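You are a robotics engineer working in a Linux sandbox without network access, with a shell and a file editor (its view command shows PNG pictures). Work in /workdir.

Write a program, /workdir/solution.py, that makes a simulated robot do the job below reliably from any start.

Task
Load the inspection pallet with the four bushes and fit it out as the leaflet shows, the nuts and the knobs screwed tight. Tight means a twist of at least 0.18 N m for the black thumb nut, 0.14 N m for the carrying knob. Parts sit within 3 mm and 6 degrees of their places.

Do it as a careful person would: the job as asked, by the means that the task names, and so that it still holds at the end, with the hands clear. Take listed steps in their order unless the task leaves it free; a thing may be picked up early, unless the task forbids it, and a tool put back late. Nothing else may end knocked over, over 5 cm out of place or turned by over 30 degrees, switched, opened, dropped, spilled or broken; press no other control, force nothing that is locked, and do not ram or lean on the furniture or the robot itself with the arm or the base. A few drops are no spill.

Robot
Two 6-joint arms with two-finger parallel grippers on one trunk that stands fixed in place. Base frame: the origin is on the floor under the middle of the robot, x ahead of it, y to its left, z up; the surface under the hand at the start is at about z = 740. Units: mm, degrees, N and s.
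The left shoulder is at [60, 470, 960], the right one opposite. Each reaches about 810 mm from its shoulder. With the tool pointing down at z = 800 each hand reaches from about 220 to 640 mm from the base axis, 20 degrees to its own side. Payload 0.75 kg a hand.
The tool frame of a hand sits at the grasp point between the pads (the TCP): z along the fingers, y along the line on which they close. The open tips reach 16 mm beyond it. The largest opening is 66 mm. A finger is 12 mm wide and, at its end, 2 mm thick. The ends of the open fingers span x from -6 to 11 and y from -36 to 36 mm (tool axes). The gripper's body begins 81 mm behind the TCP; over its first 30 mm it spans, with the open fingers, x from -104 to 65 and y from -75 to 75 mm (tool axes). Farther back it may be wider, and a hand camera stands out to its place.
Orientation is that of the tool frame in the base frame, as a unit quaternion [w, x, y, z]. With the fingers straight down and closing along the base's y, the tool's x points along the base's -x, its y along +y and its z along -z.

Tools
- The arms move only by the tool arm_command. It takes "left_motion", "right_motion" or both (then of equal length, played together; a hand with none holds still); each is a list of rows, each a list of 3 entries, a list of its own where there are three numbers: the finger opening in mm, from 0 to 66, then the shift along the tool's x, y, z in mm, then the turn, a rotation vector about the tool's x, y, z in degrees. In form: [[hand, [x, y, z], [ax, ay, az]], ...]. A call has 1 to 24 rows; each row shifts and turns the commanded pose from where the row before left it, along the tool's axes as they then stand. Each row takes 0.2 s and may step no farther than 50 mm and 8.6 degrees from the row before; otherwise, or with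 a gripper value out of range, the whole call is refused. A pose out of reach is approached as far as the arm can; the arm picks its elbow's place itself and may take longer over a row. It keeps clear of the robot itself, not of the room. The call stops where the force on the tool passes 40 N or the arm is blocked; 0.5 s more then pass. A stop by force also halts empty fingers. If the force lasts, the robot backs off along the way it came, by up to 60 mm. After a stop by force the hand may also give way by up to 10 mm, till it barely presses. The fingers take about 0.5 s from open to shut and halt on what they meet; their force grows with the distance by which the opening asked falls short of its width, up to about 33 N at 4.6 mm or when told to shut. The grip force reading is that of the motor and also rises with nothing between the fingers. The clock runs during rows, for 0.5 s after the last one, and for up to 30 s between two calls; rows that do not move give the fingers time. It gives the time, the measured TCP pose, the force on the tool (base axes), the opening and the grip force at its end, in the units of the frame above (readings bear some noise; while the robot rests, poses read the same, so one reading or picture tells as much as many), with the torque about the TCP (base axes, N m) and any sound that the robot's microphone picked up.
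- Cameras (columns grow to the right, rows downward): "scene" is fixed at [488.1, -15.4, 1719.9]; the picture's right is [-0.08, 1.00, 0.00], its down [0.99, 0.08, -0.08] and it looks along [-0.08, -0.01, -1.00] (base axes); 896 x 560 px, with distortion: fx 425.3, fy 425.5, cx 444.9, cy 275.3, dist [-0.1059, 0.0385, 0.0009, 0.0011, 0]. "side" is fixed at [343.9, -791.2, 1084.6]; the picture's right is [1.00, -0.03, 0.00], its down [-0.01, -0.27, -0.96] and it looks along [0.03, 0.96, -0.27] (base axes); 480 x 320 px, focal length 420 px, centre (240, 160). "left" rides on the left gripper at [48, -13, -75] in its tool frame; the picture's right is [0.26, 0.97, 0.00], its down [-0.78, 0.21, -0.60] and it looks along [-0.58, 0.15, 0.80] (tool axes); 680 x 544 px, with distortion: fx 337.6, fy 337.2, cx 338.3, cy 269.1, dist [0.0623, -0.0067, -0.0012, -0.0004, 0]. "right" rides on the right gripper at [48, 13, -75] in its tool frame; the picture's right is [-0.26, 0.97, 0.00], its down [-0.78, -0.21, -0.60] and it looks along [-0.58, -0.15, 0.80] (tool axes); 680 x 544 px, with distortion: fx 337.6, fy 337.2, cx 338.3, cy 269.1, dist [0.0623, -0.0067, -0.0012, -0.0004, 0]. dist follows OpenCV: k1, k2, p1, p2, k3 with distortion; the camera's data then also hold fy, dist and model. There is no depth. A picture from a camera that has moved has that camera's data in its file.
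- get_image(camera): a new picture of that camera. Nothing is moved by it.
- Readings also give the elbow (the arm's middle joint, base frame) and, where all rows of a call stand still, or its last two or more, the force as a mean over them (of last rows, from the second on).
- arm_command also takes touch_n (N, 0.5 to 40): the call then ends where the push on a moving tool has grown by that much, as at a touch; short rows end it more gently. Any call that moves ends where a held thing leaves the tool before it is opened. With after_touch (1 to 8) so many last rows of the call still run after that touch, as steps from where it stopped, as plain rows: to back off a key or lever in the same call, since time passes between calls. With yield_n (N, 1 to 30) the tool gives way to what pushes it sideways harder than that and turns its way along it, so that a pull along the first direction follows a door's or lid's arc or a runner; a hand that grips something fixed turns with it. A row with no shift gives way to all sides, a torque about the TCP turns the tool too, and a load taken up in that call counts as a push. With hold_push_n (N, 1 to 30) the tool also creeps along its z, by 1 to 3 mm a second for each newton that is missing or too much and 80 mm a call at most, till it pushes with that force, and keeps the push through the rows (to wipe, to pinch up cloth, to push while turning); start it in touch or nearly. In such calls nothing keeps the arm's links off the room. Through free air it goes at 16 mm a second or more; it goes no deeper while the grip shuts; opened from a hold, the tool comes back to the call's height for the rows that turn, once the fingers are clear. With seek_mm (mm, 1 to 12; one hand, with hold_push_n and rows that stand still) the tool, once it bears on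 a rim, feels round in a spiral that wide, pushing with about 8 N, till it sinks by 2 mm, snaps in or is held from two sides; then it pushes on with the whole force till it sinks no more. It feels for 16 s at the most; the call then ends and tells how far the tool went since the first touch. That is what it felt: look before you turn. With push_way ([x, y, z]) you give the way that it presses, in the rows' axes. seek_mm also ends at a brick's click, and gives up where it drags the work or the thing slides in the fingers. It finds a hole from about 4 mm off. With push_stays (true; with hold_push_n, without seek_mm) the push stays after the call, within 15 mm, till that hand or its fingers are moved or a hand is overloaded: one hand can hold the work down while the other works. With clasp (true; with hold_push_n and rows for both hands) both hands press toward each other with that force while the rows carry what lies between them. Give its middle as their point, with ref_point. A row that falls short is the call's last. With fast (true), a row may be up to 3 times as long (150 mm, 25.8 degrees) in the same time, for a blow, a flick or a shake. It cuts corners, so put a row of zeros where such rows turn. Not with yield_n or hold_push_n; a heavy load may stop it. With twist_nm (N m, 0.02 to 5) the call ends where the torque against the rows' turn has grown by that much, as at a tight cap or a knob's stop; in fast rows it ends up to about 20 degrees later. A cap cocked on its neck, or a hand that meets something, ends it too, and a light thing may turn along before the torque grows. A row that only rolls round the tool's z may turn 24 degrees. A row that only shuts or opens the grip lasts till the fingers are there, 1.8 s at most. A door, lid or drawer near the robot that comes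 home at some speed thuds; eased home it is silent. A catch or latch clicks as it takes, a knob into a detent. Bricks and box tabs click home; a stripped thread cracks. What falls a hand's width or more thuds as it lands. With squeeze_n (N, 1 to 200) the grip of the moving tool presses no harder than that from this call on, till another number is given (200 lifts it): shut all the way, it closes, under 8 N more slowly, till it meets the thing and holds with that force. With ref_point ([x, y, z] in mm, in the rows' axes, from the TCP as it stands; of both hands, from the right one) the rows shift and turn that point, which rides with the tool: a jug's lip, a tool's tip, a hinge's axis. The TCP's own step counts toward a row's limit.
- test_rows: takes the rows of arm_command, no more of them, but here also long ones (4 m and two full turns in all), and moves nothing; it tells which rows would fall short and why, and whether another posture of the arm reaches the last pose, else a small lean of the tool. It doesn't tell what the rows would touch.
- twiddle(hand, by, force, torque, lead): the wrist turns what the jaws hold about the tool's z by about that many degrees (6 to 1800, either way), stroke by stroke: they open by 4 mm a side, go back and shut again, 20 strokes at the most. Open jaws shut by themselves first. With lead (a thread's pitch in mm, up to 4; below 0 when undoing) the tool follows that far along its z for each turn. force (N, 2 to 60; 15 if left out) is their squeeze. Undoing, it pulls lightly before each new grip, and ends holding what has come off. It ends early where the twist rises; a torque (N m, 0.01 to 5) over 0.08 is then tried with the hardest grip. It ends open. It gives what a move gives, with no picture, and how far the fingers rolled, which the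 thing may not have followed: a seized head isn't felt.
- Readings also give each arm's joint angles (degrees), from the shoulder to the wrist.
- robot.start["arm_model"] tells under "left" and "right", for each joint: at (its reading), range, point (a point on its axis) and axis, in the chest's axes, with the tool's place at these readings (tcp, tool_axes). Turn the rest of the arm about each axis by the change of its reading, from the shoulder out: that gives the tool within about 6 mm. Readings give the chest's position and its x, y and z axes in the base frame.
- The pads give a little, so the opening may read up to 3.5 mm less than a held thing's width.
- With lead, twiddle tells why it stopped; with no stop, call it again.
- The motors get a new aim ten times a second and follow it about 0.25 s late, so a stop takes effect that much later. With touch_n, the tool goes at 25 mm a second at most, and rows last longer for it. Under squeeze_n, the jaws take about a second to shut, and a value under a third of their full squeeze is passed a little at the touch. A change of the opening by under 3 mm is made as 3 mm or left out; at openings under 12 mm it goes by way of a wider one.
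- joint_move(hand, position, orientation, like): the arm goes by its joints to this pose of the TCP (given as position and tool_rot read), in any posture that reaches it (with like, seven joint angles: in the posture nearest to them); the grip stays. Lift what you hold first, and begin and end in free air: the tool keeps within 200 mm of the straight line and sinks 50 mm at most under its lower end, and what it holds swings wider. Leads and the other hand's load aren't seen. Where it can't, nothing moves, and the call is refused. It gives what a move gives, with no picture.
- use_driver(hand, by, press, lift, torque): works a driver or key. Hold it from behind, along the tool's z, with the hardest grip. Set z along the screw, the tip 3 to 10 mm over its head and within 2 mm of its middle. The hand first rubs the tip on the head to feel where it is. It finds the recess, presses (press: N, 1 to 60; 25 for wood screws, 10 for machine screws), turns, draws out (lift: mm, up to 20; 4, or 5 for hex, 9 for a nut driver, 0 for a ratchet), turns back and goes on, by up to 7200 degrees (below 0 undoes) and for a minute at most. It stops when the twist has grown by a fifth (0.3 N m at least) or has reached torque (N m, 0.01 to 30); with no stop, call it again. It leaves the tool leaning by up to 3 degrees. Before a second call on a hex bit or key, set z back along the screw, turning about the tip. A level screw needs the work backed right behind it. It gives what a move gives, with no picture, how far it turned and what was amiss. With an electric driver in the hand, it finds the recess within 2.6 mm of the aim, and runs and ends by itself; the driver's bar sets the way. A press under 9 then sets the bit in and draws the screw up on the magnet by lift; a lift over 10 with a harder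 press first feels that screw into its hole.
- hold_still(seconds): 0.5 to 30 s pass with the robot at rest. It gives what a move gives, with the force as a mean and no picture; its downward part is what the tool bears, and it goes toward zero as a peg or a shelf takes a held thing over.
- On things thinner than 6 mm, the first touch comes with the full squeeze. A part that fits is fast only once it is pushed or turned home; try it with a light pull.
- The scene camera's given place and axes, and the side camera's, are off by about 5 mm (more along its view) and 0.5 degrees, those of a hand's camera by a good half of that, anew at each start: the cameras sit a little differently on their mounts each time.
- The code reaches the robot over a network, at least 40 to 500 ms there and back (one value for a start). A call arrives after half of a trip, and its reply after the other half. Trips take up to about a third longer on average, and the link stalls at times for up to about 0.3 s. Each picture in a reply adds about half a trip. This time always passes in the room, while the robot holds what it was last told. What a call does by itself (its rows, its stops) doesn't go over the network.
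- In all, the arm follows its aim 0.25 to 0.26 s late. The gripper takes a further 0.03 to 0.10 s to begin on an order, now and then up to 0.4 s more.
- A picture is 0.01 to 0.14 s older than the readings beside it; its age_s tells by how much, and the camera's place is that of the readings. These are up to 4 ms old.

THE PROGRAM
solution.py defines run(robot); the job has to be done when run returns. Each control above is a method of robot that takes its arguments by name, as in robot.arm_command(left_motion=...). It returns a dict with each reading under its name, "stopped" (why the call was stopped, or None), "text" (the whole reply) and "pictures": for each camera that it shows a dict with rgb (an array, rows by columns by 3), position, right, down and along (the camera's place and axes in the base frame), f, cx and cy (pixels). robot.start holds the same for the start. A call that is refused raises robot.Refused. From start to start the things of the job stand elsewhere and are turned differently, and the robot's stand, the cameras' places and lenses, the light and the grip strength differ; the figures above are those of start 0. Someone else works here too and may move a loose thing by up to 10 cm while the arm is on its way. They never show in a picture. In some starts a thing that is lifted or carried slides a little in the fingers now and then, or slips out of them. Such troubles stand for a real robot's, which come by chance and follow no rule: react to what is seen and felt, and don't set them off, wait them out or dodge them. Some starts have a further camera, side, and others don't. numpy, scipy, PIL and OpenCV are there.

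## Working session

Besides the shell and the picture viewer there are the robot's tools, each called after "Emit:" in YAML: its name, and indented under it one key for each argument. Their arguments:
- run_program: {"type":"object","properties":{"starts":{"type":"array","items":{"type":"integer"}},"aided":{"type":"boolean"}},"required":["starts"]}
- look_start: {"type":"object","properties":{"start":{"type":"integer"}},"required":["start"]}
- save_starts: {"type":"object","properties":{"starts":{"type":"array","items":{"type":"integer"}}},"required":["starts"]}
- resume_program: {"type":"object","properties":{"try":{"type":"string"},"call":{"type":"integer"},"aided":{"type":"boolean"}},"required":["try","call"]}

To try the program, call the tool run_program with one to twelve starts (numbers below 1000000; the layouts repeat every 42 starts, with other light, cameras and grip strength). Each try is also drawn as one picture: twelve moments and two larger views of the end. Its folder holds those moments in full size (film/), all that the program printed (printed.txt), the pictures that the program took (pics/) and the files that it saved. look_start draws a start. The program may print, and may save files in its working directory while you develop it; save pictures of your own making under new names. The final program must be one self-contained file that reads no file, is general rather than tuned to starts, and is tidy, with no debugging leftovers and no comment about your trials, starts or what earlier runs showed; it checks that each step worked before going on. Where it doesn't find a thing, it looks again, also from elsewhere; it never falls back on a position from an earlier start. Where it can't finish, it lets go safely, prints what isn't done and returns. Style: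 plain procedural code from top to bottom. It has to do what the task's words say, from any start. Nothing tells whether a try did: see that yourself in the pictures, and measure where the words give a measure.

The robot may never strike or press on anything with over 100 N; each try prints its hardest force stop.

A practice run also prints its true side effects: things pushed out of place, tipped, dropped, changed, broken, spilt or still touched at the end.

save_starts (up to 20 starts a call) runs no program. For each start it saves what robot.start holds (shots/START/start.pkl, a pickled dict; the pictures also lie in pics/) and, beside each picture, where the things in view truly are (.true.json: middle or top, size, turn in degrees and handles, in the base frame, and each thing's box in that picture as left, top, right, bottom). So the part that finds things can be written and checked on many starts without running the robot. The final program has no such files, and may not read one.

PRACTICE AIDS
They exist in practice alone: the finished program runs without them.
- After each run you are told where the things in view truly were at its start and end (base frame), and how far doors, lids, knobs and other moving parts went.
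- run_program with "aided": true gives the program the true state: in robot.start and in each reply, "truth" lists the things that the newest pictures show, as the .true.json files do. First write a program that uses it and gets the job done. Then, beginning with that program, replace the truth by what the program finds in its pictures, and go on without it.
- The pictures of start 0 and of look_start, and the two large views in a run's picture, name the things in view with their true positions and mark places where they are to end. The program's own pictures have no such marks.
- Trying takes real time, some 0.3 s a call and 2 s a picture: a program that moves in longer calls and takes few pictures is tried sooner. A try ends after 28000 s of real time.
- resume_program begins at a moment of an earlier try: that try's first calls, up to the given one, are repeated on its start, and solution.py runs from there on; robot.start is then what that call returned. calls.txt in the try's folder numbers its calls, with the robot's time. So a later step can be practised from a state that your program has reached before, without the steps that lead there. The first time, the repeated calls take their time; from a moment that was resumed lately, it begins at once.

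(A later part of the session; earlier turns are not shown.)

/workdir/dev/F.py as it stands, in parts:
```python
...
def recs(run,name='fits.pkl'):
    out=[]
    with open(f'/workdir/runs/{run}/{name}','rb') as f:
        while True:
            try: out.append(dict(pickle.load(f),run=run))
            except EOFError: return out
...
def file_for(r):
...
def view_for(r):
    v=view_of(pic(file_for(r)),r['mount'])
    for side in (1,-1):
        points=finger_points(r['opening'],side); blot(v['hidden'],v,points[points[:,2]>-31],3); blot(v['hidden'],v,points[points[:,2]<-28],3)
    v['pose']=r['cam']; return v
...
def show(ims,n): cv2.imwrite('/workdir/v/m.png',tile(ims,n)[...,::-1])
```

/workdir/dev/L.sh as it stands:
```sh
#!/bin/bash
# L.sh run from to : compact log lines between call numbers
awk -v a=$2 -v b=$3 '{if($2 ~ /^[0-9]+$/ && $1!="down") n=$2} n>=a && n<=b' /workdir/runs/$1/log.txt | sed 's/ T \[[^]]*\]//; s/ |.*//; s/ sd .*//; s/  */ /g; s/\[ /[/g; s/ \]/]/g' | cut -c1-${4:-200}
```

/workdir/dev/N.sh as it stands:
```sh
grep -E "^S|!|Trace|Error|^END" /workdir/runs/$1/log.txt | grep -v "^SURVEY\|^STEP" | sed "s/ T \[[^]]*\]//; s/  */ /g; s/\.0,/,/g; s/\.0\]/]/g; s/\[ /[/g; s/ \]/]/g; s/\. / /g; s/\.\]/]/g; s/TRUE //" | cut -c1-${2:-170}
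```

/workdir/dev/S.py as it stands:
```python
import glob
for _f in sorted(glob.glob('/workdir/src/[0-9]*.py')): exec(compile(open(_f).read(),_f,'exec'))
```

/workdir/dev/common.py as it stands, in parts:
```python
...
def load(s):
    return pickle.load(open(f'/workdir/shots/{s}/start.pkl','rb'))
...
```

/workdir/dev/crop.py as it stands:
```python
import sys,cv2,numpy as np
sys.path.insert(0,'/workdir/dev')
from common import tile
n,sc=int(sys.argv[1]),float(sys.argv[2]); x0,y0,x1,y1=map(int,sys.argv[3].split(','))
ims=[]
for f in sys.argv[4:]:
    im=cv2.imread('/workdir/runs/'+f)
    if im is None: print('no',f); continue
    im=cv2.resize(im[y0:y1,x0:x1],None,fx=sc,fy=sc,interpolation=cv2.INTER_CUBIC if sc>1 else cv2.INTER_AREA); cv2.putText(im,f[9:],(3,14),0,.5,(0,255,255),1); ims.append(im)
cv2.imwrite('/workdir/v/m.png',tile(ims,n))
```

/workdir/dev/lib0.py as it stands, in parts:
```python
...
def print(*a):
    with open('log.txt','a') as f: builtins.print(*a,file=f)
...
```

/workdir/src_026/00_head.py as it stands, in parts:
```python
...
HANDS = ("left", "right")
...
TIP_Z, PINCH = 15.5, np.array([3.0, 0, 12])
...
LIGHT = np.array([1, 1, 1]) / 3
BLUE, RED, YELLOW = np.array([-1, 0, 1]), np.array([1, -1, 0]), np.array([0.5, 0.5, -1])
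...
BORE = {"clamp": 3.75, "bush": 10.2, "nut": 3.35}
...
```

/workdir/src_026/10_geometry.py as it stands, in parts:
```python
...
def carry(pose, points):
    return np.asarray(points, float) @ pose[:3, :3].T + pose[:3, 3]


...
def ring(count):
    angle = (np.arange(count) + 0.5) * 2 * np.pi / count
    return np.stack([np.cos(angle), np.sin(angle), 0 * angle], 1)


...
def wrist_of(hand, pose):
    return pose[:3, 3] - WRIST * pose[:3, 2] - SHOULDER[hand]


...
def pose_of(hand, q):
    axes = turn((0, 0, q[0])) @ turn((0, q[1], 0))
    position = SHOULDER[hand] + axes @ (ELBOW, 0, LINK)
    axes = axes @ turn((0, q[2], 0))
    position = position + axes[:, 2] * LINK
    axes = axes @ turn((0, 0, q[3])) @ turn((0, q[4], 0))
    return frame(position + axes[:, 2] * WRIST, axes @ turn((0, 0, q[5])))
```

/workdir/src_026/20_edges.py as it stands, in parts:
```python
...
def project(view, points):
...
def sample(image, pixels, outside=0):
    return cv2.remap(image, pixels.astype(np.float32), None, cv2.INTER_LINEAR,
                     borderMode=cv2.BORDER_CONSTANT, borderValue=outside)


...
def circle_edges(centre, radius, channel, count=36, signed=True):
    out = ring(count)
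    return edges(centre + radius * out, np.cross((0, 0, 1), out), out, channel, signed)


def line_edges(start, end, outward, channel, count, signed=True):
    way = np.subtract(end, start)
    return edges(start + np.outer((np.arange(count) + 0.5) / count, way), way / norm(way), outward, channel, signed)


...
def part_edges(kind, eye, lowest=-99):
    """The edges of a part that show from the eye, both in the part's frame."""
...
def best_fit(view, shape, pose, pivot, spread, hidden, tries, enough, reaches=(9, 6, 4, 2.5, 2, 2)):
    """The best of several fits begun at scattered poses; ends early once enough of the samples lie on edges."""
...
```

View /workdir/v/m.png

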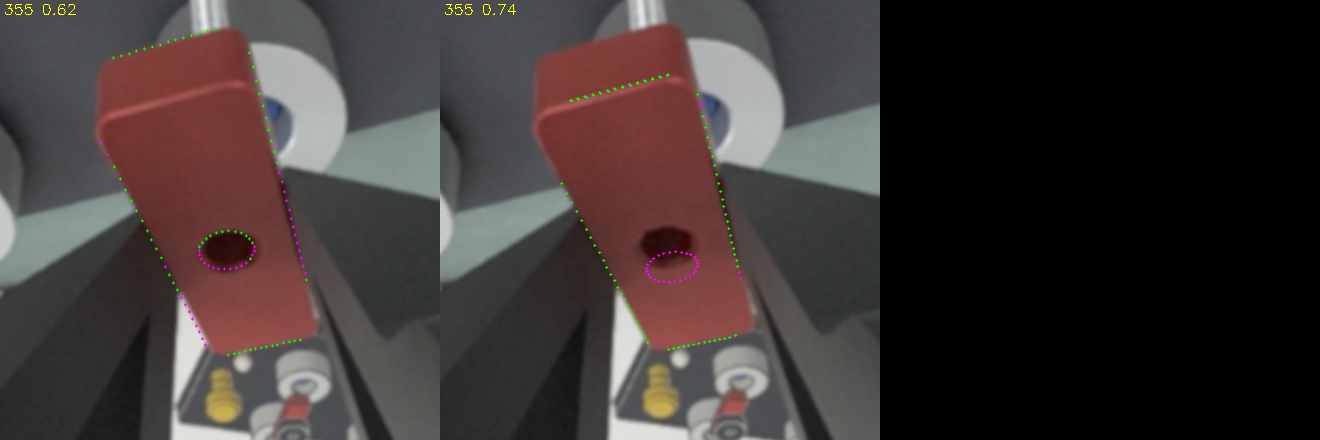

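```bash
cd /workdir; cat > /tmp/t14.py <<'E'
exec(open('/workdir/dev/F.py').read())
V=[]
for run in ['026_start%d'%s for s in (16,4,22,37,6,27,39,38)]+['025_start%d'%s for s in (0,10,15,19)]:
    last=-99
    for r in recs(run):
        if r['who']=='track_held' and r['kind']=='clamp' and r['n']<460:
            if r['n']-last>14 and file_for(r):
                v=view_for(r); v['pose']=r['mount']; V.append((r,v))
            last=r['n']
pickle.dump(V,open('/tmp/clampV.pkl','wb')); print(len(V))
E
time python3 /tmp/t14.py; cat > /tmp/t15.py <<'E'
exec(open('/workdir/dev/F.py').read())
V=pickle.load(open('/tmp/clampV.pkl','rb'))
def shape(R,crease,n=28):
    def f(eye):
        BORE['clamp']=R; m=part_edges('clamp',eye)[:-28]
        ex=[m,circle_edges(np.array([0,0,10.]),R,-RED,n)]
        if crease:
            for sign in (1,-1):
                if sign*eye[0]>32: ex.append(line_edges((sign*25,-6,9.4),(sign*25,6,9.4),(sign,0,0),LIGHT,14,False))
        return np.vstack(ex)
    return f
if __name__=='__main__':
  for R in map(float,sys.argv[1:]):
    S=[]
    for r,v in V:
        f=best_fit(v,shape(R,0),r['prior'],PINCH,np.diag([2,1,2,2,5,2])**2.,v['hidden']*0,10,.95); S.append((f['share'],f['marks'][1][-28:].mean(),*f['change']))
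    S=np.array(S); print(R,S.mean(0),S.std(0),S[:,0].min())
E
python3 /tmp/t15.py 3.5 3.75 4.0 & python3 /tmp/t15.py 4.2 4.4 4.6; wait
```

```text
37
3.5 [ 0.8   0.54 -0.41 -0.14  0.79  0.35 -2.57  0.09] [0.09 0.26 0.79 0.36 0.79 0.81 1.37 0.39] 0.5847457627118644
3.75 [ 0.81  0.5  -0.29 -0.13  0.42  0.09 -1.94  0.05] [0.07 0.13 0.74 0.35 0.56 0.68 1.12 0.38] 0.6440677966101694
4.0 [ 0.82  0.57 -0.2  -0.06  0.08  0.13 -1.32  0.06] [0.07 0.14 0.71 0.29 0.45 0.73 1.06 0.43] 0.625
4.2 [ 0.83  0.59 -0.16 -0.05 -0.05  0.14 -0.91  0.07] [0.07 0.18 0.71 0.29 0.5  0.88 1.31 0.45] 0.625
4.4 [ 0.81  0.49 -0.16 -0.04 -0.07 -0.09 -1.08 -0.03] [0.07 0.16 0.68 0.25 0.43 0.92 1.26 0.51] 0.6346153846153846
4.6 [ 0.78  0.35 -0.2  -0.07  0.08 -0.06 -1.37 -0.03] [0.07 0.13 0.7  0.27 0.55 1.01 1.5  0.57] 0.6346153846153846
real	0m52.800s
user	0m40.292s
sys	0m5.550s
```

```bash
cd /workdir; cat > /tmp/t16.py <<'E'
__name__='x'
exec(open('/tmp/t15.py').read())
ims=[]
for r,v in V[:16:2]:
    f=best_fit(v,lambda e:part_edges('clamp',e)[:-28],r['prior'],PINCH,np.diag([2,1,2,2,5,2])**2.,v['hidden']*0,10,.95)
    G=np.stack(np.meshgrid(np.arange(-28,28,.1),np.arange(-11,11,.1),[10.],indexing='ij'),-1)[:,:,0]
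    eye=carry(inv(f['pose']),v['pose'][:3,3]); G=G*(-np.sign(eye[0]),-np.sign(eye[0]),1)
    im=(255*(sample(v['rgb'],project(v,carry(f['pose'],G)))/255)**.6).astype(np.uint8)
    for a in ring(24): cv2.circle(im,(int(110+37.5*a[0]),int(280+37.5*a[1])),1,(0,255,0),-1)
    cv2.rectangle(im,(20,30),(200,530),(0,255,255),1)
    cv2.putText(im,'%.2f %s'%(f['share'],eye.round()),(2,14),0,.45,(255,255,0),1); ims.append(im)
show(ims,8)
E
python3 /tmp/t16.py
```

```text
(no output)
```

View /workdir/v/m.png

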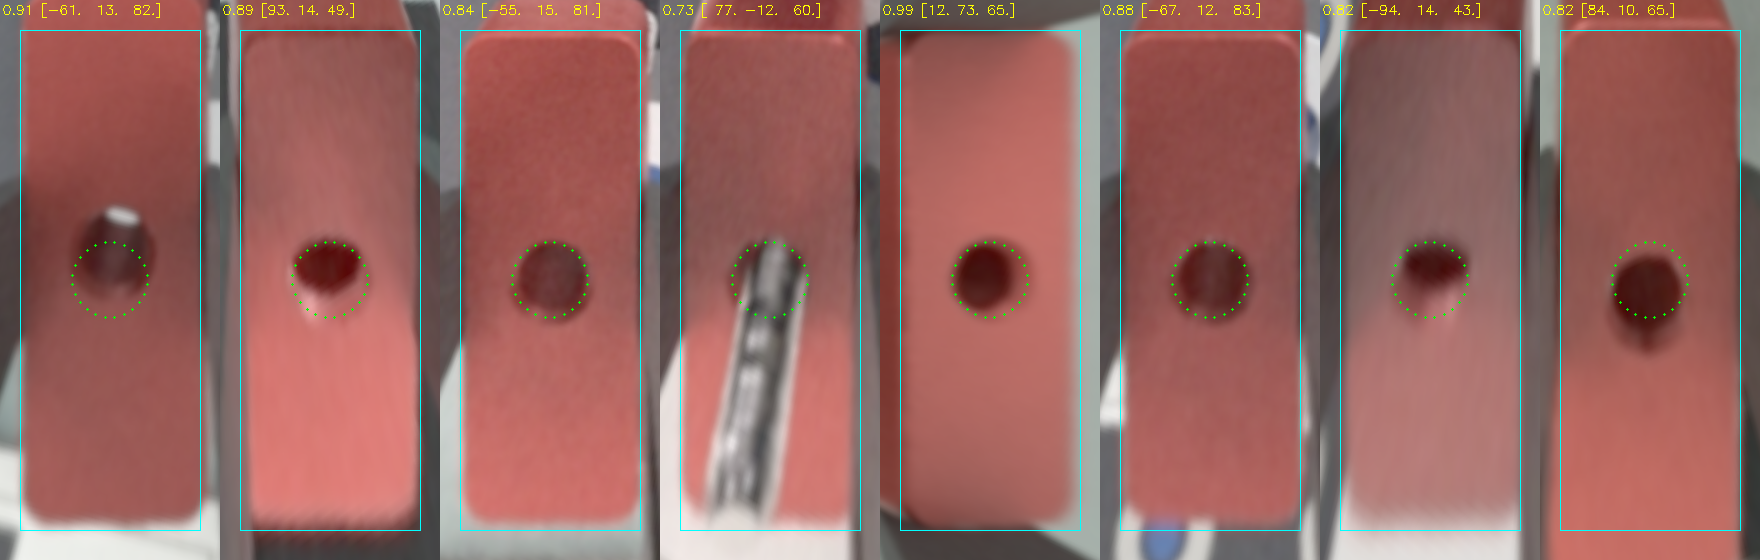

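```bash
cd /workdir; cat > /tmp/t17.py <<'E'
exec(open('/workdir/dev/F.py').read())
V=pickle.load(open('/tmp/clampV.pkl','rb'))
def shape(R,crease,n=72):
    def f(eye):
        m=part_edges('clamp',eye)[:-28]; c=circle_edges(np.array([0,0,10.]),R,-LIGHT if crease>1 else -RED,n); ex=[m]
        if crease%2:
            for sign in (1,-1):
                if sign*eye[0]>40: ex.append(line_edges((sign*25,-6,9.4),(sign*25,6,9.4),(sign,0,0),LIGHT,12,False))
        return np.vstack(ex+[c[c[:,6:9]@eye>-0.15*norm(eye[:2])]])
    return f
if __name__=='__main__':
  for a in sys.argv[1:]:
    R,cr=eval(a); S=[]
    for r,v in V:
        f=best_fit(v,shape(R,cr),r['prior'],PINCH,np.diag([1.2,.5,1.2,1,2.5,1])**2.,v['hidden']*0,6,.85)
        S.append((f['share'],f['marks'][1][-36:].mean(),*f['change']))
    S=np.array(S); print(a,S.mean(0),S.std(0),np.sort(S[:,0])[:5])
E
python3 /tmp/t17.py 3.75,0 4.0,0 4.25,0 4.0,2 & python3 /tmp/t17.py 3.75,1 4.0,1 4.25,1 4.0,3; wait
```

```text
3.75,0 [ 0.85  0.79 -0.25 -0.11  0.32  0.01 -1.74  0.04] [0.08 0.18 0.71 0.18 0.47 0.35 1.01 0.35] [0.69 0.73 0.74 0.74 0.75]
4.0,0 [ 0.86  0.81 -0.18 -0.08  0.01  0.09 -1.    0.04] [0.07 0.15 0.68 0.13 0.42 0.32 0.87 0.35] [0.71 0.73 0.76 0.76 0.77]
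4.25,0 [ 0.82  0.72 -0.18 -0.02 -0.15  0.02 -0.51  0.06] [0.08 0.19 0.69 0.15 0.51 0.42 0.91 0.35] [0.59 0.67 0.71 0.72 0.73]
4.0,2 [ 0.83  0.69 -0.15  0.01 -0.1   0.08 -1.01 -0.04] [0.09 0.2  0.67 0.17 0.51 0.4  1.18 0.32] [0.66 0.68 0.69 0.71 0.73]
3.75,1 [ 0.82  0.78 -0.23 -0.1   0.25  0.05 -1.59  0.06] [0.1  0.2  0.7  0.17 0.51 0.39 1.21 0.36] [0.66 0.68 0.69 0.7  0.71]
4.0,1 [ 0.84  0.8  -0.17 -0.06 -0.05  0.13 -0.86  0.06] [0.09 0.15 0.68 0.13 0.45 0.32 0.94 0.36] [0.7  0.7  0.72 0.72 0.73]
4.25,1 [ 0.82  0.74 -0.26 -0.04 -0.07  0.03 -0.42  0.07] [0.07 0.19 0.65 0.15 0.67 0.44 0.95 0.36] [0.67 0.68 0.69 0.7  0.72]
4.0,3 [ 0.82  0.68 -0.16  0.   -0.14  0.18 -0.86 -0.02] [0.1  0.22 0.6  0.13 0.51 0.39 1.18 0.33] [0.63 0.68 0.69 0.7  0.7 ]
```

```bash
cd /workdir; bash dev/N.sh 026_start37 190 | grep -v "^S back" | grep -B4 -A3 -m2 "TROUBLE"; echo; bash dev/N.sh 026_start38 190 | grep -v "^S back" | grep -B3 -A2 "did not close on" | head -24
```

```text
S stroke 614 None None 759 tw -0.04 [0.4 0.5 14.2] F [-6.6 -4.1 -0.8] g 24.8/23 [0.2 1.1 -10] yaw -180 tilt 0 pal 594 -117 -97
S stroke 615 None None 788 tw -0.01 [0.3 0.9 14.6] F [-4.3 -2.6 0.1] g 24.8/22 [0.2 1.1 -10] yaw -180 tilt 0 pal 594 -117 -97
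S stroke 616 None None 817 tw -0.00 [0.2 1.1 14.5] F [-6 -4.3 -0.3] g 24.8/23 [0.2 1.1 -10] yaw -180 tilt 0 pal 594 -117 -97
S stroke 617 None None 845 tw 0.03 [0.2 1.2 14] F [-5.4 -2 1.7] g 24.8/23 [0.2 1.1 -10] yaw -180 tilt 0 pal 594 -117 -97
S TROUBLE 630 the fingers did not close on the nut
S sees [] [([394, 46, 747], 0)]
S strokes right 20 120.0
S stroke 651 None None 869 tw -0.05 [2.2 1.7 19.2] F [-4.6 -1.7 -4] g 24.8/23 [-0.8 0.3 -10] yaw -180 tilt 0 pal 596 -118 -96
--
S stroke 724 None None 1370 tw -0.01 [4.6 2.8 17.1] F [4.3 1.2 0.1] g 24.8/23 [-0.8 0.3 -10] yaw -180 tilt 0 pal 599 -119 -96
S stroke 725 None None 1394 tw -0.00 [3.3 1.3 17.4] F [-2.1 -1.3 0.4] g 24.8/23 [0.2 0.4 -10] yaw 179 tilt 0 pal 598 -119 -96
S stroke 726 None None 1418 tw 0.02 [3.6 0.5 17.1] F [0 0.2 3.4] g 24.8/23 [0.2 0.4 -10] yaw 179 tilt 0 pal 598 -119 -96
S stroke 727 None None 1442 tw 0.12 [4.5 -0.6 17] F [-5.3 -4.7 1] g 24.8/23 [0.1 1.4 -10] yaw -180 tilt 0 pal 598 -119 -96
S TROUBLE 740 the fingers did not close on the nut
S sees [] [([394, 46, 747], 0)]
S strokes right 20 115.0
S TROUBLE 760 the fingers did not close on the nut

S stroke 770 0.1 True 2203 tw -0.01 [-0.9 -0.9 10.9] F [-3.6 -2 0.6] g 25.1/24 [-0 -0.5 0] yaw 112 tilt 0 cl -87 pal 451 -65 -92
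S deep right 16 13.37024075957066
S stroke 789 0.34 False 2222 tw 0.14 [4.9 -0.3 5.9] F [-7.3 -10.5 1.4] g 24.7/24 [-0 -0.5 0] yaw 105 tilt 0 cl -86 pal 451 -65 -92
S TROUBLE 796 the fingers did not close on the nut
S sees [] [([306, -365, 760], 0)]
S strokes right 16 160.0
S stroke 813 0.1 True 2232 tw 0.03 [-1 -0.5 10.3] F [-4 -3.3 0.7] g 24.3/24 [1 0.6 0] yaw 98 tilt 0 cl -85 pal 451 -64 -92
S deep right 20 13.748046716151611
S stroke 832 0.34 False 2252 tw 0.08 [4.6 -0.8 5.1] F [-8.6 -12 5.3] g 25.1/24 [-0 0.5 0] yaw 91 tilt 0 cl -85 pal 451 -65 -92
S TROUBLE 839 the fingers did not close on the nut
S sees [] [([306, -365, 760], 0)]
S strokes right 16 140.0
S stroke 858 0.1 True 2256 tw 0.01 [-1.3 -1.4 8.6] F [-2.8 -1.5 -0.7] g 24.7/24 [-0 -0.5 0] yaw 98 tilt 0 cl -85 pal 452 -65 -92
S deep right 16 12.034123036133414
S stroke 877 0.34 False 2276 tw 0.05 [3.3 -0.1 5.1] F [-10.2 -12.3 1.1] g 25.1/24 [-0 -0.5 0] yaw 87 tilt 0 cl -86 pal 452 -65 -92
S TROUBLE 884 the fingers did not close on the nut
S sees [] [([306, -365, 760], 0)]
S strokes right 16 140.0
S stroke 901 0.1 True 2277 tw -0.07 [-0.8 -0.4 9.7] F [-2.7 -2.2 -0.1] g 25.1/24 [-0 -0.5 0] yaw 88 tilt 0 cl -85 pal 452 -64 -92
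S deep right 20 17.906098271189773
S stroke 920 0.34 False 2297 tw 0.03 [3.3 0.1 5.2] F [-9.8 -12.6 4.9] g 25.1/24 [-0 -0.5 0] yaw 76 tilt 0 cl -85 pal 452 -64 -92
S TROUBLE 927 the fingers did not close on the nut
S sees [] [([306, -365, 760], 0)]
SPLAN 933 knob 28 right cost 6 lean 0 take 23 put 58 [307 -364 740] 0 -> [100 0 0] 0 0.5s
```

```bash
cd /workdir; bash dev/L.sh 026_start37 617 630 170 | grep -v "down" | tail -20; echo; bash dev/L.sh 026_start38 789 796 170 | grep -v "down"; python3 dev/crop.py 4 1 120,60,560,500 026_start37/o0621.jpg 026_start37/o0731.jpg 026_start38/o0793.jpg 026_start38/o0836.jpg
```

```text
 push 617 r [602.9 -152.2 815.5] miss [0.27 0.66 0.56] rot 0.6 F [-5.4 -2. 1.7] g 24.8/23
S stroke 617 None None 845 tw 0.03 [0.2 1.2 14.] F [-5.4 -2. 1.7] g 24.8/23 TRUE [0.2 1.1 -10.] yaw -180 tilt 0 pal 594 -117 -97
 push 618 r [602.6 -152.9 815.] miss [0.05 0.07 0.01] rot 0.4 F [-4.4 -3. 1.2] g 24.8/23
 grip 619 41.8 F [-3.6 -3.4 -1.7] g 41.8/0
 go 620 r [602.3 -154.1 819.4] miss [-4.4 -1.28 -7.39] rot 1.0 F [-9.9 -4.4 -0.4] g 41.8/0
 fit 621 track_pallet [0.23 -0.08 -0.12 -0.01 0.01 0.02] hits 37 share 1.00
 pallet True moved [-0.04 -0.26 0.11 0.01 0.01 -0.02] point [40.16 3.95 65.91]
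 fit 621 track_part [-0.35 0.05 1.03 0.27 -0.01 0.] hits 110 share 0.81
 part nut 60 tilt 0 [602.2 -154.11 805.68] on pallet [41.99 -0.36 44.68]
 go 622 r [602.2 -154.1 815.4] miss [-3.24 -1.85 -4.75] rot 0.7 F [3.1 1.3 1.1] g 41.8/0
 go 623 r [602.2 -154.1 815.5] miss [-4.06 -2.51 -7.13] rot 1.0 F [-8.6 -4.5 -1.3] g 41.8/0
 go 624 r [602.1 -154.1 815.5] miss [-4.31 -1.81 -7.41] rot 1.0 F [-9. -4. -0.3] g 41.8/0
 go 625 r [602.1 -154.1 815.5] miss [-3.4 -1.74 -4.1] rot 1.0 F [-5.1 -2. -0.1] g 41.8/0
 go 626 r [602.2 -154.1 815.5] miss [-4.77 -0.43 -6.62] rot 1.0 F [-9. -3.4 0.] g 41.8/0
 go 627 r [602.1 -154.1 815.5] miss [-6.19 -1.62 -8.23] rot 1.5 F [-10.7 -5. -0.1] g 41.8/0
 go 628 r [602.2 -154.1 815.4] miss [-2.51 -0.88 -0.54] rot 0.5 F [-3.3 -1.6 -0.3] g 41.8/0
 go 629 r [602.2 -154.1 815.4] miss [-4.56 -2.25 -7.65] rot 1.1 F [-9.5 -3.6 -0.7] g 41.8/0
 grip 630 0 F [-1.5 -0.3 0.4] g 0.0/18
S TROUBLE 630 the fingers did not close on the nut

 push 790 r [456. -23.2 806.9] miss [0.04 0.1 -0.09] rot 0.2 F [-3. -4.3 -1.5] g 24.7/23
 grip 791 44.7 F [-2.8 -4.4 -0.2] g 44.8/0
 go 792 r [451.1 -22.7 815.5] miss [1.2 1.62 1.69] rot 0.4 F [-1.9 -1.7 -1.3] g 44.8/0
 fit 793 track_pallet [0.59 -0.01 0.18 0.02 -0.03 -0.06] hits 28 share 1.00
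 pallet True moved [-0.01 -0.6 -0.19 -0.03 -0.02 0.06] point [-40.37 -1.76 52.62]
 fit 793 track_part [-0.85 -0.03 0.61 0.1 -0.19 0.] hits 109 share 0.81
 part nut 59 tilt 0 [450.73 -22.81 801.61] on pallet [-41.94 -0.85 40.61]
 go 794 r [450.7 -22.8 800.1] miss [0.82 0.43 0.7] rot 0.2 F [-0.1 0.4 0.6] g 44.8/0
 go 795 r [450.7 -22.8 797.1] miss [0.67 -0.39 -0.69] rot 0.1 F [-3.7 -5.2 0.5] g 44.8/0
 grip 796 0 F [-1. -0.6 0.1] g 33.1/24
S TROUBLE 796 the fingers did not close on the nut
```

View /workdir/v/m.png

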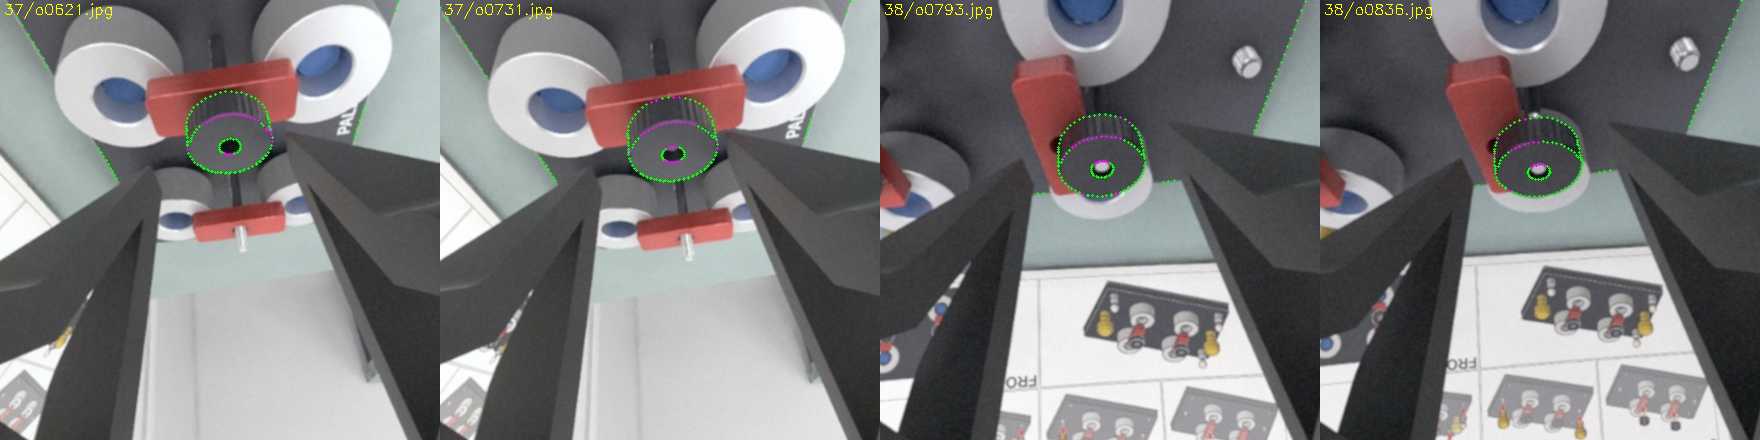

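```bash
cd /workdir; bash dev/L.sh 026_start38 328 358 150 | grep -v "down\|track_pallet\|^ pallet" | tail -32; echo; grep -E "^  (go|push) (60[6-9]|61[0-9]|62[0-9]) " runs/026_start37/log.txt | sed 's/ T \[[^]]*\]//; s/  */ /g; s/ r \[[^]]*\]//' | cut -c1-200
```

```text
 go 328 l [549.3 146.1 872.7] miss [0.95 0.24 0.86] rot 0.2 F [2.1 -0.5 -0.5] g 49.0/24
 go 329 l [455.2 -16.6 850.9] miss [1.97 -0.02 4.36] rot 0.3 F [1.8 -0.4 -1.4] g 49.0/24
 fit 330 track_held [0.37 0.08 0.15 -0.25 -1.37 0.35] hits 120 share 0.79
 held clamp grip pt [2.24 0.08 12.98] axis [-19.42 -0.26] on pallet [-42.11 -1.89 79.4] tilt 1.2
 go 331 l [455.2 -21.1 823.] miss [-1.27 0.83 -0.26] rot 0.2 F [3.2 -2.1 -0.6] g 49.0/24
 fit 332 track_held [0.44 0.11 -0.09 0.22 -2.76 0.42] hits 138 share 0.91
 held clamp grip pt [2.29 0.1 12.71] axis [-18.03 0.17] on pallet [-41.22 1.28 62.5] tilt 1.4
 go 333 l [455.2 -21.1 818.] miss [0.24 -0.5 -2.13] rot 0.1 F [-5.4 5.9 -1.2] g 49.0/24
 go 334 l [455.2 -21.1 816.] miss [0.46 -1.58 3.46] rot 0.3 F [-2.7 2. -1.4] g 49.0/24
 go 335 l [455.2 -21.1 816.] miss [0.68 -1.61 2.16] rot 0.4 F [-2.7 3.6 -1.] g 49.0/24
 go 336 l [455.2 -21.1 816.] miss [-1.04 1.36 -1.86] rot 0.4 F [5.1 -6.1 0.2] g 49.0/24
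 go 337 l [455.2 -21.1 816.] miss [-0.67 0.27 -3.19] rot 0.1 F [-5.4 6.7 -0.3] g 49.0/24
 go 338 l [455.2 -21.1 816.] miss [-1.65 1.06 -3.56] rot 0.4 F [4.3 -5.7 -0.3] g 49.0/24
 go 339 l [455.2 -21.1 816.] miss [-0.09 0.91 0.32] rot 0.2 F [2.4 -1.9 -0.6] g 49.0/24
 push 340 l [455.2 -21.1 811.7] miss [-0.15 0.38 -0.6] rot 0.2 F [7.4 -9.1 2.8] g 49.0/24
 push 341 l [455.2 -21.1 810.3] miss [0.71 -0.18 -2.11] rot 0.1 F [-5.8 5.6 0.4] g 49.0/24
 push 342 l [455.2 -21.1 810.4] miss [0.6 -0.06 -1.99] rot 0.3 F [-3.2 4.2 0.6] g 49.0/24
 push 343 l [455.2 -21.1 810.4] miss [0.6 -0.06 -2.] rot 0.2 F [-4.7 4.4 0.7] g 49.0/23
 push 344 l [455.2 -21.1 810.4] miss [0.05 0.12 -3.79] rot 0.2 F [-7.6 9.2 0.5] g 49.0/24
 fit 354 track_held [0.43 0.15 -0.17 0.6 -3.1 0.57] hits 127 share 0.84
 held clamp grip pt [2.27 0.13 12.63] axis [-17.7 0.47] on pallet [-37.64 0.93 29.7] tilt 1.8
S put 354 clamp [0. 0. 0.] above -0.3 TRUE [12.8 2.5 0.] yaw -179 tilt 1 pal 453 -65 -93
 push 355 l [456. -25.5 790.7] miss [-0.4 0.45 -2.19] rot 0.2 F [-6.2 5.9 -0.1] g 49.0/25
 grip 356 63.0 F [0.1 0.9 -0.8] g 63.1/0
 go 357 l [456.3 -25. 823.] miss [-0.89 -0.08 4.55] rot 0.5 F [3.4 -3.3 -1.6] g 63.1/0
 fit 358 track_part [1.22 -2.26 0.67 -0.12 -0.02 1.5] hits 109 share 0.85
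 part clamp 67 tilt 0 [457.64 -24.68 791.67] on pallet [-39.81 1.33 30.67]
S done 358 clamp 22 [1.33 -2.19 0.67] TRUE [12.8 2.5 0.] yaw -178 tilt 0 pal 453 -65 -93
STEP 358 nut sim 634 real 927
SPLAN 358 nut 26 right cost 11 lean 0 take 50 put 63 [337. -140. 740.] 0 -> [42. 0. 40.] 0 0.8s

 push 606 miss [-0.83 1.3 -0.06] rot 0.5 F [-2.3 -1.8 0. ] g 25.0/23 | [-0.16 2.4 -1. -0.07 1.25 0.01] 0.90 [ 33. 50. 58. -11. 56. 36.] 8
 push 607 miss [-0.54 2.17 0.25] rot 0.7 F [-4.9 -3.3 -0.5] g 25.0/22 | [-0.16 2.4 -1. -0.07 1.25 0.01] 0.90 [ 36. 57. 44. -17. 71. 66.] 8
 push 608 miss [-0.06 0.06 0.01] rot 0.5 F [-4.8 -3.6 0.6] g 25.0/23 | [-0.16 2.4 -1. -0.07 1.25 0.01] 0.90 [ 35. 57. 44. -17. 71. 66.] 1
 go 610 miss [-3.7 -3.11 -6.95] rot 1.2 F [-5.7 -3.4 -0.2] g 42.0/0 | [-0.14 2.4 -1. -0.06 1.29 -0.01] 0.90 [ 24. 58. 39. 19. 75. -69.] 19
 go 612 miss [-0.42 0.2 0.84] rot 0.4 F [-4.4 -0.7 -2.2] g 42.0/0 | [-0.14 2.34 -0.84 -0.06 1.13 -0.09] 0.92 [ 24. 58. 41. 19. 73. -69.] 3
 push 614 miss [-0. 0.31 0.23] rot 0.3 F [-6.6 -4.1 -0.8] g 24.8/23 | [-0.14 2.34 -0.84 -0.06 1.13 -0.09] 0.92 [ 27. 51. 57. 13. 57. -39.] 8
 push 615 miss [ 0.12 0.26 -0.35] rot 0.5 F [-4.3 -2.6 0.1] g 24.8/22 | [-0.14 2.34 -0.84 -0.06 1.13 -0.09] 0.92 [30. 48. 62. 1. 50. -1.] 8
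 push 616 miss [0.29 0.39 0.05] rot 0.7 F [-6. -4.3 -0.3] g 24.8/23 | [-0.14 2.34 -0.84 -0.06 1.13 -0.09] 0.92 [ 33. 50. 58. -11. 55. 36.] 8
 push 617 miss [0.27 0.66 0.56] rot 0.6 F [-5.4 -2. 1.7] g 24.8/23 | [-0.14 2.34 -0.84 -0.06 1.13 -0.09] 0.92 [ 36. 57. 44. -18. 71. 67.] 8
 push 618 miss [0.05 0.07 0.01] rot 0.4 F [-4.4 -3. 1.2] g 24.8/23 | [-0.14 2.34 -0.84 -0.06 1.13 -0.09] 0.92 [ 36. 57. 44. -17. 71. 66.] 1
 go 620 miss [-4.4 -1.28 -7.39] rot 1.0 F [-9.9 -4.4 -0.4] g 41.8/0 | [-0.16 2.33 -1. -0.05 1.17 -0.07] 0.93 [ 24. 58. 39. 19. 75. -68.] 20
 go 622 miss [-3.24 -1.85 -4.75] rot 0.7 F [3.1 1.3 1.1] g 41.8/0 | [-0.15 2.39 -1. -0.07 1.27 -0.05] 0.90 [ 24. 59. 39. 19. 74. -69.] 3
 go 623 miss [-4.06 -2.51 -7.13] rot 1.0 F [-8.6 -4.5 -1.3] g 41.8/0 | [-0.14 2.4 -1. -0.05 1.32 0.04] 0.90 [ 24. 59. 39. 20. 75. -68.] 1
 go 624 miss [-4.31 -1.81 -7.41] rot 1.0 F [-9. -4. -0.3] g 41.8/0 | [-0.14 2.4 -1. -0.08 1.37 0.09] 0.90 [ 24. 59. 39. 20. 75. -69.] 1
 go 625 miss [-3.4 -1.74 -4.1 ] rot 1.0 F [-5.1 -2. -0.1] g 41.8/0 | [-0.14 2.4 -1. -0.06 1.32 0.06] 0.90 [ 24. 59. 39. 20. 74. -69.] 1
 go 626 miss [-4.77 -0.43 -6.62] rot 1.0 F [-9. -3.4 0. ] g 41.8/0 | [-0.17 2.4 -1. -0.06 1.37 0.03] 0.90 [ 24. 59. 39. 20. 75. -70.] 1
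 go 627 miss [-6.19 -1.62 -8.23] rot 1.5 F [-10.7 -5. -0.1] g 41.8/0 | [-0.2 2.4 -1. -0.03 1.4 -0.04] 0.90 [ 24. 59. 38. 20. 75. -70.] 1
 go 628 miss [-2.51 -0.88 -0.54] rot 0.5 F [-3.3 -1.6 -0.3] g 41.8/0 | [-0.19 2.4 -1. -0.1 1.4 0. ] 0.94 [ 24. 59. 40. 19. 74. -68.] 3
 go 629 miss [-4.56 -2.25 -7.65] rot 1.1 F [-9.5 -3.6 -0.7] g 41.8/0 | [-0.19 2.4 -1. -0.08 1.4 0.02] 0.94 [ 24. 59. 38. 19. 75. -68.] 1
```

```bash
cd /workdir; bash dev/L.sh 026_start38 314 358 150 | grep "track_pallet\|^ pallet\|SPLAN" ; grep -E "^  go|!" runs/026_start37/log.txt | awk '/!/{print substr($0,1,220); next} $3=="r" && ($2-l>25){l=$2; sub(/.*\| /,""); print l,$0}' | sed 's/  */ /g' | head -32; python3 dev/crop.py 3 0.8 0,0,680,544 026_start38/o0330.jpg 026_start38/o0332.jpg 026_start38/o0358.jpg
```

```text
 fit 314 track_pallet [-0.04 -0.03 -0.18 -0.05 0.01 -0.04] hits 86 share 0.95
 pallet True moved [0.02 0.07 0.15 0. 0.05 0.04] point [44.09 -2.75 54.98]
SPLAN 314 clamp 50 left cost 24 lean 20 take 330 put 268 [555. 144. 740.] 0 -> [-42. 0. 30.] 0 0.0s
 fit 330 track_pallet [0.92 -10.82 1.39 -1.15 0.04 0.67] hits 74 share 0.78
 fit 330 track_pallet [0.12 -16.98 -0.33 -0.16 0.25 0.11] hits 83 share 0.86
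 pallet True moved [-9.24 -0.73 -0.33 -0.01 1.15 -0.67] point [-51.35 -2.62 79.06]
 fit 332 track_pallet [-0.09 0.01 -0.37 0.04 0.03 -0.05] hits 19 share 0.68
 fit 332 track_pallet [-0.02 -20.03 1.5 -0.29 -0.26 0.87] hits 54 share 0.55
 pallet False moved [0. 0. -0. -0. -0. -0.] point [-41.22 1.28 62.5]
 fit 354 track_pallet [-0.35 -0.13 -0.01 0.04 0.02 -0.06] hits 11 share 0.52
 fit 354 track_pallet [-1.44 0.08 -0.33 0.04 0.03 -1.11] hits 15 share 0.79
 pallet False moved [0. 0. 0. 0. 0. 0.] point [-37.64 0.93 29.7]
 fit 358 track_pallet [-0.71 -0.89 -1.64 0.4 0.15 -0.96] hits 23 share 0.79
 fit 358 track_pallet [-0.72 0.36 -1.78 0.18 0.12 -1.29] hits 24 share 0.83
 pallet True moved [-1.37 -0.15 1.37 0.16 -0.4 0.96] point [-39.66 1.89 58.82]
SPLAN 358 nut 26 right cost 11 lean 0 take 50 put 63 [337. -140. 740.] 0 -> [42. 0. 40.] 0 0.8s
26 [-0.05 1.32 0.13 0.05 -0.04 -0.08] 0.92 [ 40. 46. 86. -39. 75. 137.] 1
59 [-0.06 1.72 0.14 0.26 0.09 -0.12] 0.89 [ 42. 61. 53. -49. 35. 73.] 3
89 [-0.06 1.74 0.08 0.43 0.14 -0.39] 0.86 [ 42. 60. 56. -55. 34. 79.] 3
116 [-0.12 1.47 0.25 0.23 0.02 -0.23] 1.01 [ 23. 29. 101. -31. 40. 82.] 3
142 [-0.11 1.62 -0.2 0.27 0.25 -0.25] 0.90 [ 32. 55. 52. -14. 52. 42.] 8
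171 [-0.07 1.86 -0.61 0.05 0.57 -0.18] 0.82 [38. 57. 47. 1. 56. 1.] 8
199 [-0.08 1.68 -0.24 0.01 0.28 -0.04] 0.99 [33. 50. 60. 0. 60. 1.] 8
231 [-0.05 1.71 -0.38 -0.03 0.3 -0.02] 0.86 [33. 54. 50. 0. 72. 2.] 6
265 [ 0.03 1.7 -0.1 0.05 0.28 -0.03] 0.99 [29. 56. 47. -3. 58. 13.] 6
299 [ 0.05 1.86 -0.14 0.03 0.3 -0.08] 1.08 [54. 39. 80. 0. 42. 2.] 35
327 [-0.04 1.96 -0.1 0.02 0.28 -0.14] 1.13 [38. 56. 46. 0. 57. 2.] 5
362 [-0.04 1.96 -0.14 -0.04 0.34 -0.08] 1.22 [ 40. 43. 78. 42. 43. -74.] 35
397 [-0.13 2. -0.31 0.3 0.38 -0.35] 1.11 [ 38. 61. 43. -18. 45. 34.] 6
432 [-0.15 1.9 -0.7 0.2 0.44 -0.36] 0.97 [33. 56. 43. -7. 71. 43.] 6
459 [-0.15 2.2 -0.68 0.44 0.39 -0.6 ] 1.01 [ 45. 59. 44. -37. 55. 70.] 3
485 [-0.26 1.95 -0.31 0.35 0.04 -0.6 ] 1.16 [57. 38. 89. -1. 37. 4.] 1
512 [-0.22 2.03 -0.88 0.13 0.62 -0.46] 0.95 [32. 49. 53. -4. 62. 16.] 6
538 [-0.18 2.4 -0.89 -0.09 1.16 -0.09] 0.94 [ 24. 59. 40. 19. 74. -70.] 1
564 [-0.2 2.4 -1. -0.11 1.11 -0.13] 0.93 [ 24. 59. 39. 19. 75. -69.] 19
597 [-0.16 2.4 -1. -0.07 1.22 -0.1 ] 0.88 [ 24. 59. 39. 19. 75. -68.] 19
623 [-0.14 2.4 -1. -0.05 1.32 0.04] 0.90 [ 24. 59. 39. 20. 75. -68.] 1
649 [-0.27 2.4 -1. -0. 1.35 -0.04] 0.91 [ 24. 60. 38. 19. 75. -69.] 1
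676 [-0.27 2.4 -1. -0.08 1.4 0.07] 0.90 [ 24. 60. 37. 19. 75. -68.] 20
702 [-0.23 2.4 -1. -0.1 1.4 0.11] 1.23 [ 24. 60. 36. 20. 76. -69.] 1
730 [-0.24 2.4 -1. -0.03 1.39 0.08] 1.23 [ 24. 61. 36. 19. 75. -68.] 20
756 [-0.28 2.4 -1. -0.1 1.37 0.2 ] 1.30 [ 24. 60. 37. 19. 74. -68.] 3
783 [-0.28 2.4 -1. -0.17 1.4 0.21] 1.29 [ 23. 58. 26. 23. 83. -67.] 4
809 [-0.43 2.27 -1. 0.08 1.1 -0.31] 1.13 [ 33. 57. 43. 13. 53. -27.] 1
840 [-0.36 2.3 -1. 0.24 1.04 -0.37] 1.13 [ 40. 51. 54. -19. 42. 35.] 5
866 [-0.32 2.4 -1. -0.17 1.4 0.16] 0.99 [ 29. 64. 32. 27. 63. -54.] 1
896 [-0.31 2.4 -1. -0.22 1.4 0.29] 1.34 [ 29. 64. 33. 27. 62. -54.] 15
922 [-0.4 2.39 -1. -0.12 1.09 0. ] 1.25 [ 29. 60. 42. 26. 56. -51.] 1
```

View /workdir/v/m.png

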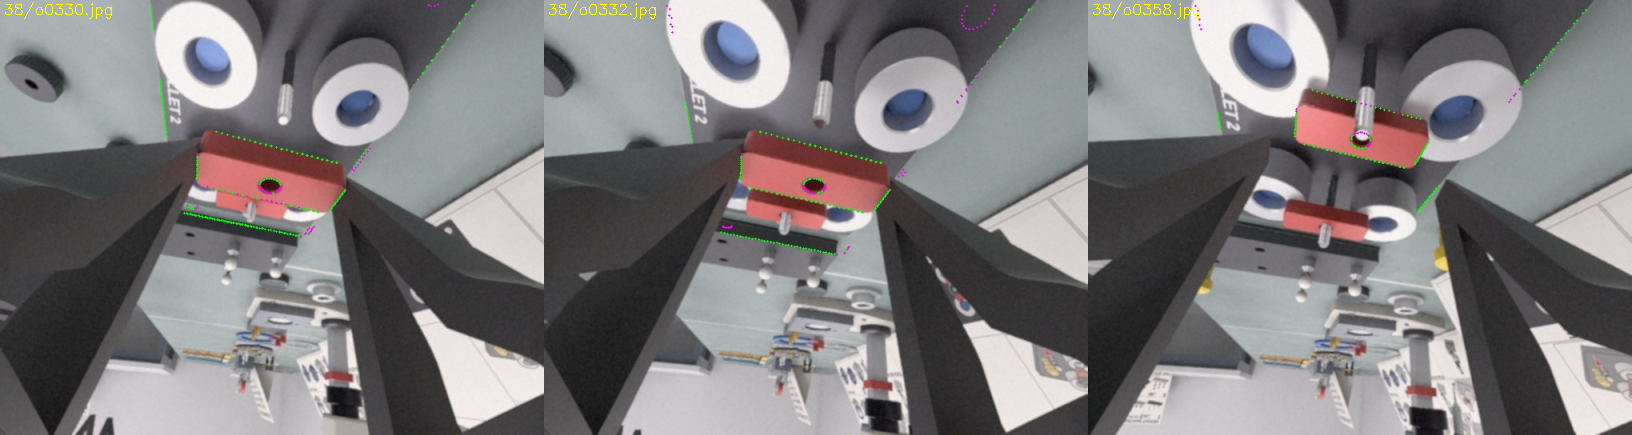

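```bash
cd /workdir; cat > /tmp/t18.py <<'E'
exec(open('/workdir/dev/F.py').read())
for run in sys.argv[1:]:
  for hand in HANDS:
    M=[m for m in recs(run,'moves.pkl') if m['learn'] and m['hand']==hand and m['F'][2]<2.5]
    if len(M)<60: continue
    A=np.array([[m['n'],m['end'][2],norm(wrist_of(hand,pose_of(hand,m['end'])))-norm(wrist_of(hand,pose_of(hand,m['rest']))),*(m['end']-m['rest'])] for m in M])
    print(run,hand)
    for c in np.array_split(A,5):
        print('  n %4d'%c[:,0].mean(),' | '.join('b%3d r%5.1f q %s'%(g[:,1].mean(),g[:,2].mean(),np.median(g[:,3:6],0).round(1)) if len(g) else '' for g in (c[c[:,1]<50],c[(c[:,1]>=50)&(c[:,1]<72)],c[c[:,1]>=72])))
E
python3 /tmp/t18.py 026_start37 026_start4 026_start27 026_start39; grep -c joint_move runs/026_start37/calls.txt; head -4 runs/026_start37/calls.txt | cut -c1-300
```

```text
026_start37 right
  n  182 b 45 r  0.6 q [-0.1  1.9 -0.4] | b 56 r  0.0 q [-0.1  1.7  0. ] | b 93 r -0.2 q [-0.1  1.4  0.1]
  n  536 b 40 r  2.2 q [-0.2  2.4 -1.8] | b 54 r  0.7 q [-0.2  2.  -0.5] | b 93 r  0.1 q [-0.3  1.7 -0. ]
  n  804 b 36 r  3.0 q [-0.3  2.7 -2.5] | b 59 r  1.9 q [-0.4  2.3 -1.1] | b 72 r -0.7 q [-0.4  2.   0.3]
  n 1066 b 41 r  2.1 q [-0.5  2.4 -1.8] |  | 
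  n 1421 b 40 r  0.2 q [-0.1  1.5 -0.3] | b 56 r -1.2 q [0.  1.3 0.8] | b103 r -1.7 q [-0.   1.2  0.4]
026_start4 right
  n  120 b 39 r -1.1 q [0.2 1.1 0.7] | b 59 r -2.5 q [0.1 1.  1.1] | b 96 r -2.6 q [0.1 1.  0.8]
  n  405 b 43 r -3.0 q [-0.   0.6  2.1] | b 57 r -3.1 q [0.1 1.  1.4] | b 84 r -3.4 q [0.1 1.  1. ]
  n  681 b 45 r -0.7 q [0.  1.5 0.2] | b 57 r -1.4 q [-0.   1.3  0.6] | b122 r -0.8 q [-0.1  1.   0.2]
  n  995 b 46 r  0.2 q [ 0.1  1.7 -0.2] | b 65 r -0.9 q [-0.   1.3  0.4] | b 75 r -1.3 q [0.  1.4 0.4]
  n 1289 b 39 r  0.4 q [ 0.1  1.7 -0.3] | b 61 r -1.0 q [0.  1.5 0.4] | 
026_start27 left
  n  184 b 46 r -1.0 q [0.  1.3 0.6] | b 55 r -1.0 q [0.  1.4 0.5] | b 94 r -1.3 q [0.1 1.2 0.4]
  n  459 b 43 r -2.6 q [0.2 0.6 1.9] | b 56 r -3.1 q [0.1 0.9 1.5] | 
  n  673 b 43 r -1.9 q [0.2 0.6 1.1] | b 56 r -2.2 q [0.  1.1 1. ] | b 92 r -1.9 q [-0.   1.1  0.5]
  n  879 b 40 r  0.9 q [-0.   1.6 -0.7] |  | 
  n 1155 b 44 r  0.6 q [-0.1  1.8 -0.5] | b 54 r -0.6 q [-0.2  1.3  0.3] | b 81 r -1.5 q [-0.2  1.3  0.5]
026_start27 right
  n   44 b 41 r -0.9 q [0.1 1.3 0.7] |  | b 95 r -1.3 q [0.  1.2 0.4]
  n  186 b 44 r  0.3 q [ 0.1  1.8 -0.1] | b 51 r  0.2 q [ 0.   1.6 -0.3] | b 92 r -1.0 q [0.1 1.1 0.2]
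  n  643 b 33 r  0.3 q [ 0.2  1.5 -0.2] | b 59 r  0.5 q [ 0.1  1.8 -0.2] | b 72 r -0.8 q [0.2 1.3 0.3]
  n 1190 b 37 r -1.2 q [0.2 1.2 1. ] | b 55 r -0.8 q [0.1 1.6 0.4] | b117 r -1.7 q [0.2 1.5 0.4]
  n 1374 b 39 r -0.7 q [0.2 1.3 0.6] |  | 
026_start39 left
  n  123 b 47 r -0.9 q [0.  1.4 0.5] | b 53 r -1.2 q [0.  1.3 0.7] | b 95 r -1.6 q [0.  1.2 0.4]
  n  248 b 46 r -1.0 q [0.1 1.4 0.6] | b 55 r -1.6 q [-0.   1.4  0.8] | b 94 r -1.8 q [0.1 1.2 0.6]
  n  657 b 46 r -1.7 q [0.1 1.2 1. ] | b 52 r -1.5 q [0.1 1.6 0.8] | 
  n  886 b 45 r -1.2 q [-0.   1.5  0.8] | b 61 r -3.1 q [-0.1  1.3  1.4] | 
  n  977 b 45 r -0.8 q [-0.   1.2  0.5] | b 61 r -1.0 q [-0.   1.3  0.5] | 
026_start39 right
  n   94 b 46 r -0.9 q [0.  1.2 0.6] | b 51 r -0.6 q [0.  1.3 0.4] | b 96 r -1.4 q [-0.   1.2  0.4]
  n  342 b 44 r -0.5 q [-0.1  1.4  0.3] | b 51 r -0.9 q [-0.1  1.2  0.4] | b 92 r -1.5 q [-0.2  1.   0.4]
  n  563 b 45 r  0.6 q [-0.1  1.8 -0.4] | b 56 r  1.2 q [-0.1  2.  -0.6] | 
  n  858 b 46 r -0.4 q [0.  1.5 0.2] | b 59 r -0.5 q [0.  1.4 0.3] | b 97 r -1.1 q [0.  1.2 0.4]
  n 1165 b 44 r  0.2 q [ 0.1  1.3 -0.1] | b 61 r  0.8 q [ 0.1  1.6 -0.4] | 
8
1 1.0 s joint_move
2 6.0 s arm_command
3 6.8 s joint_move
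4 12.2 s arm_command
```

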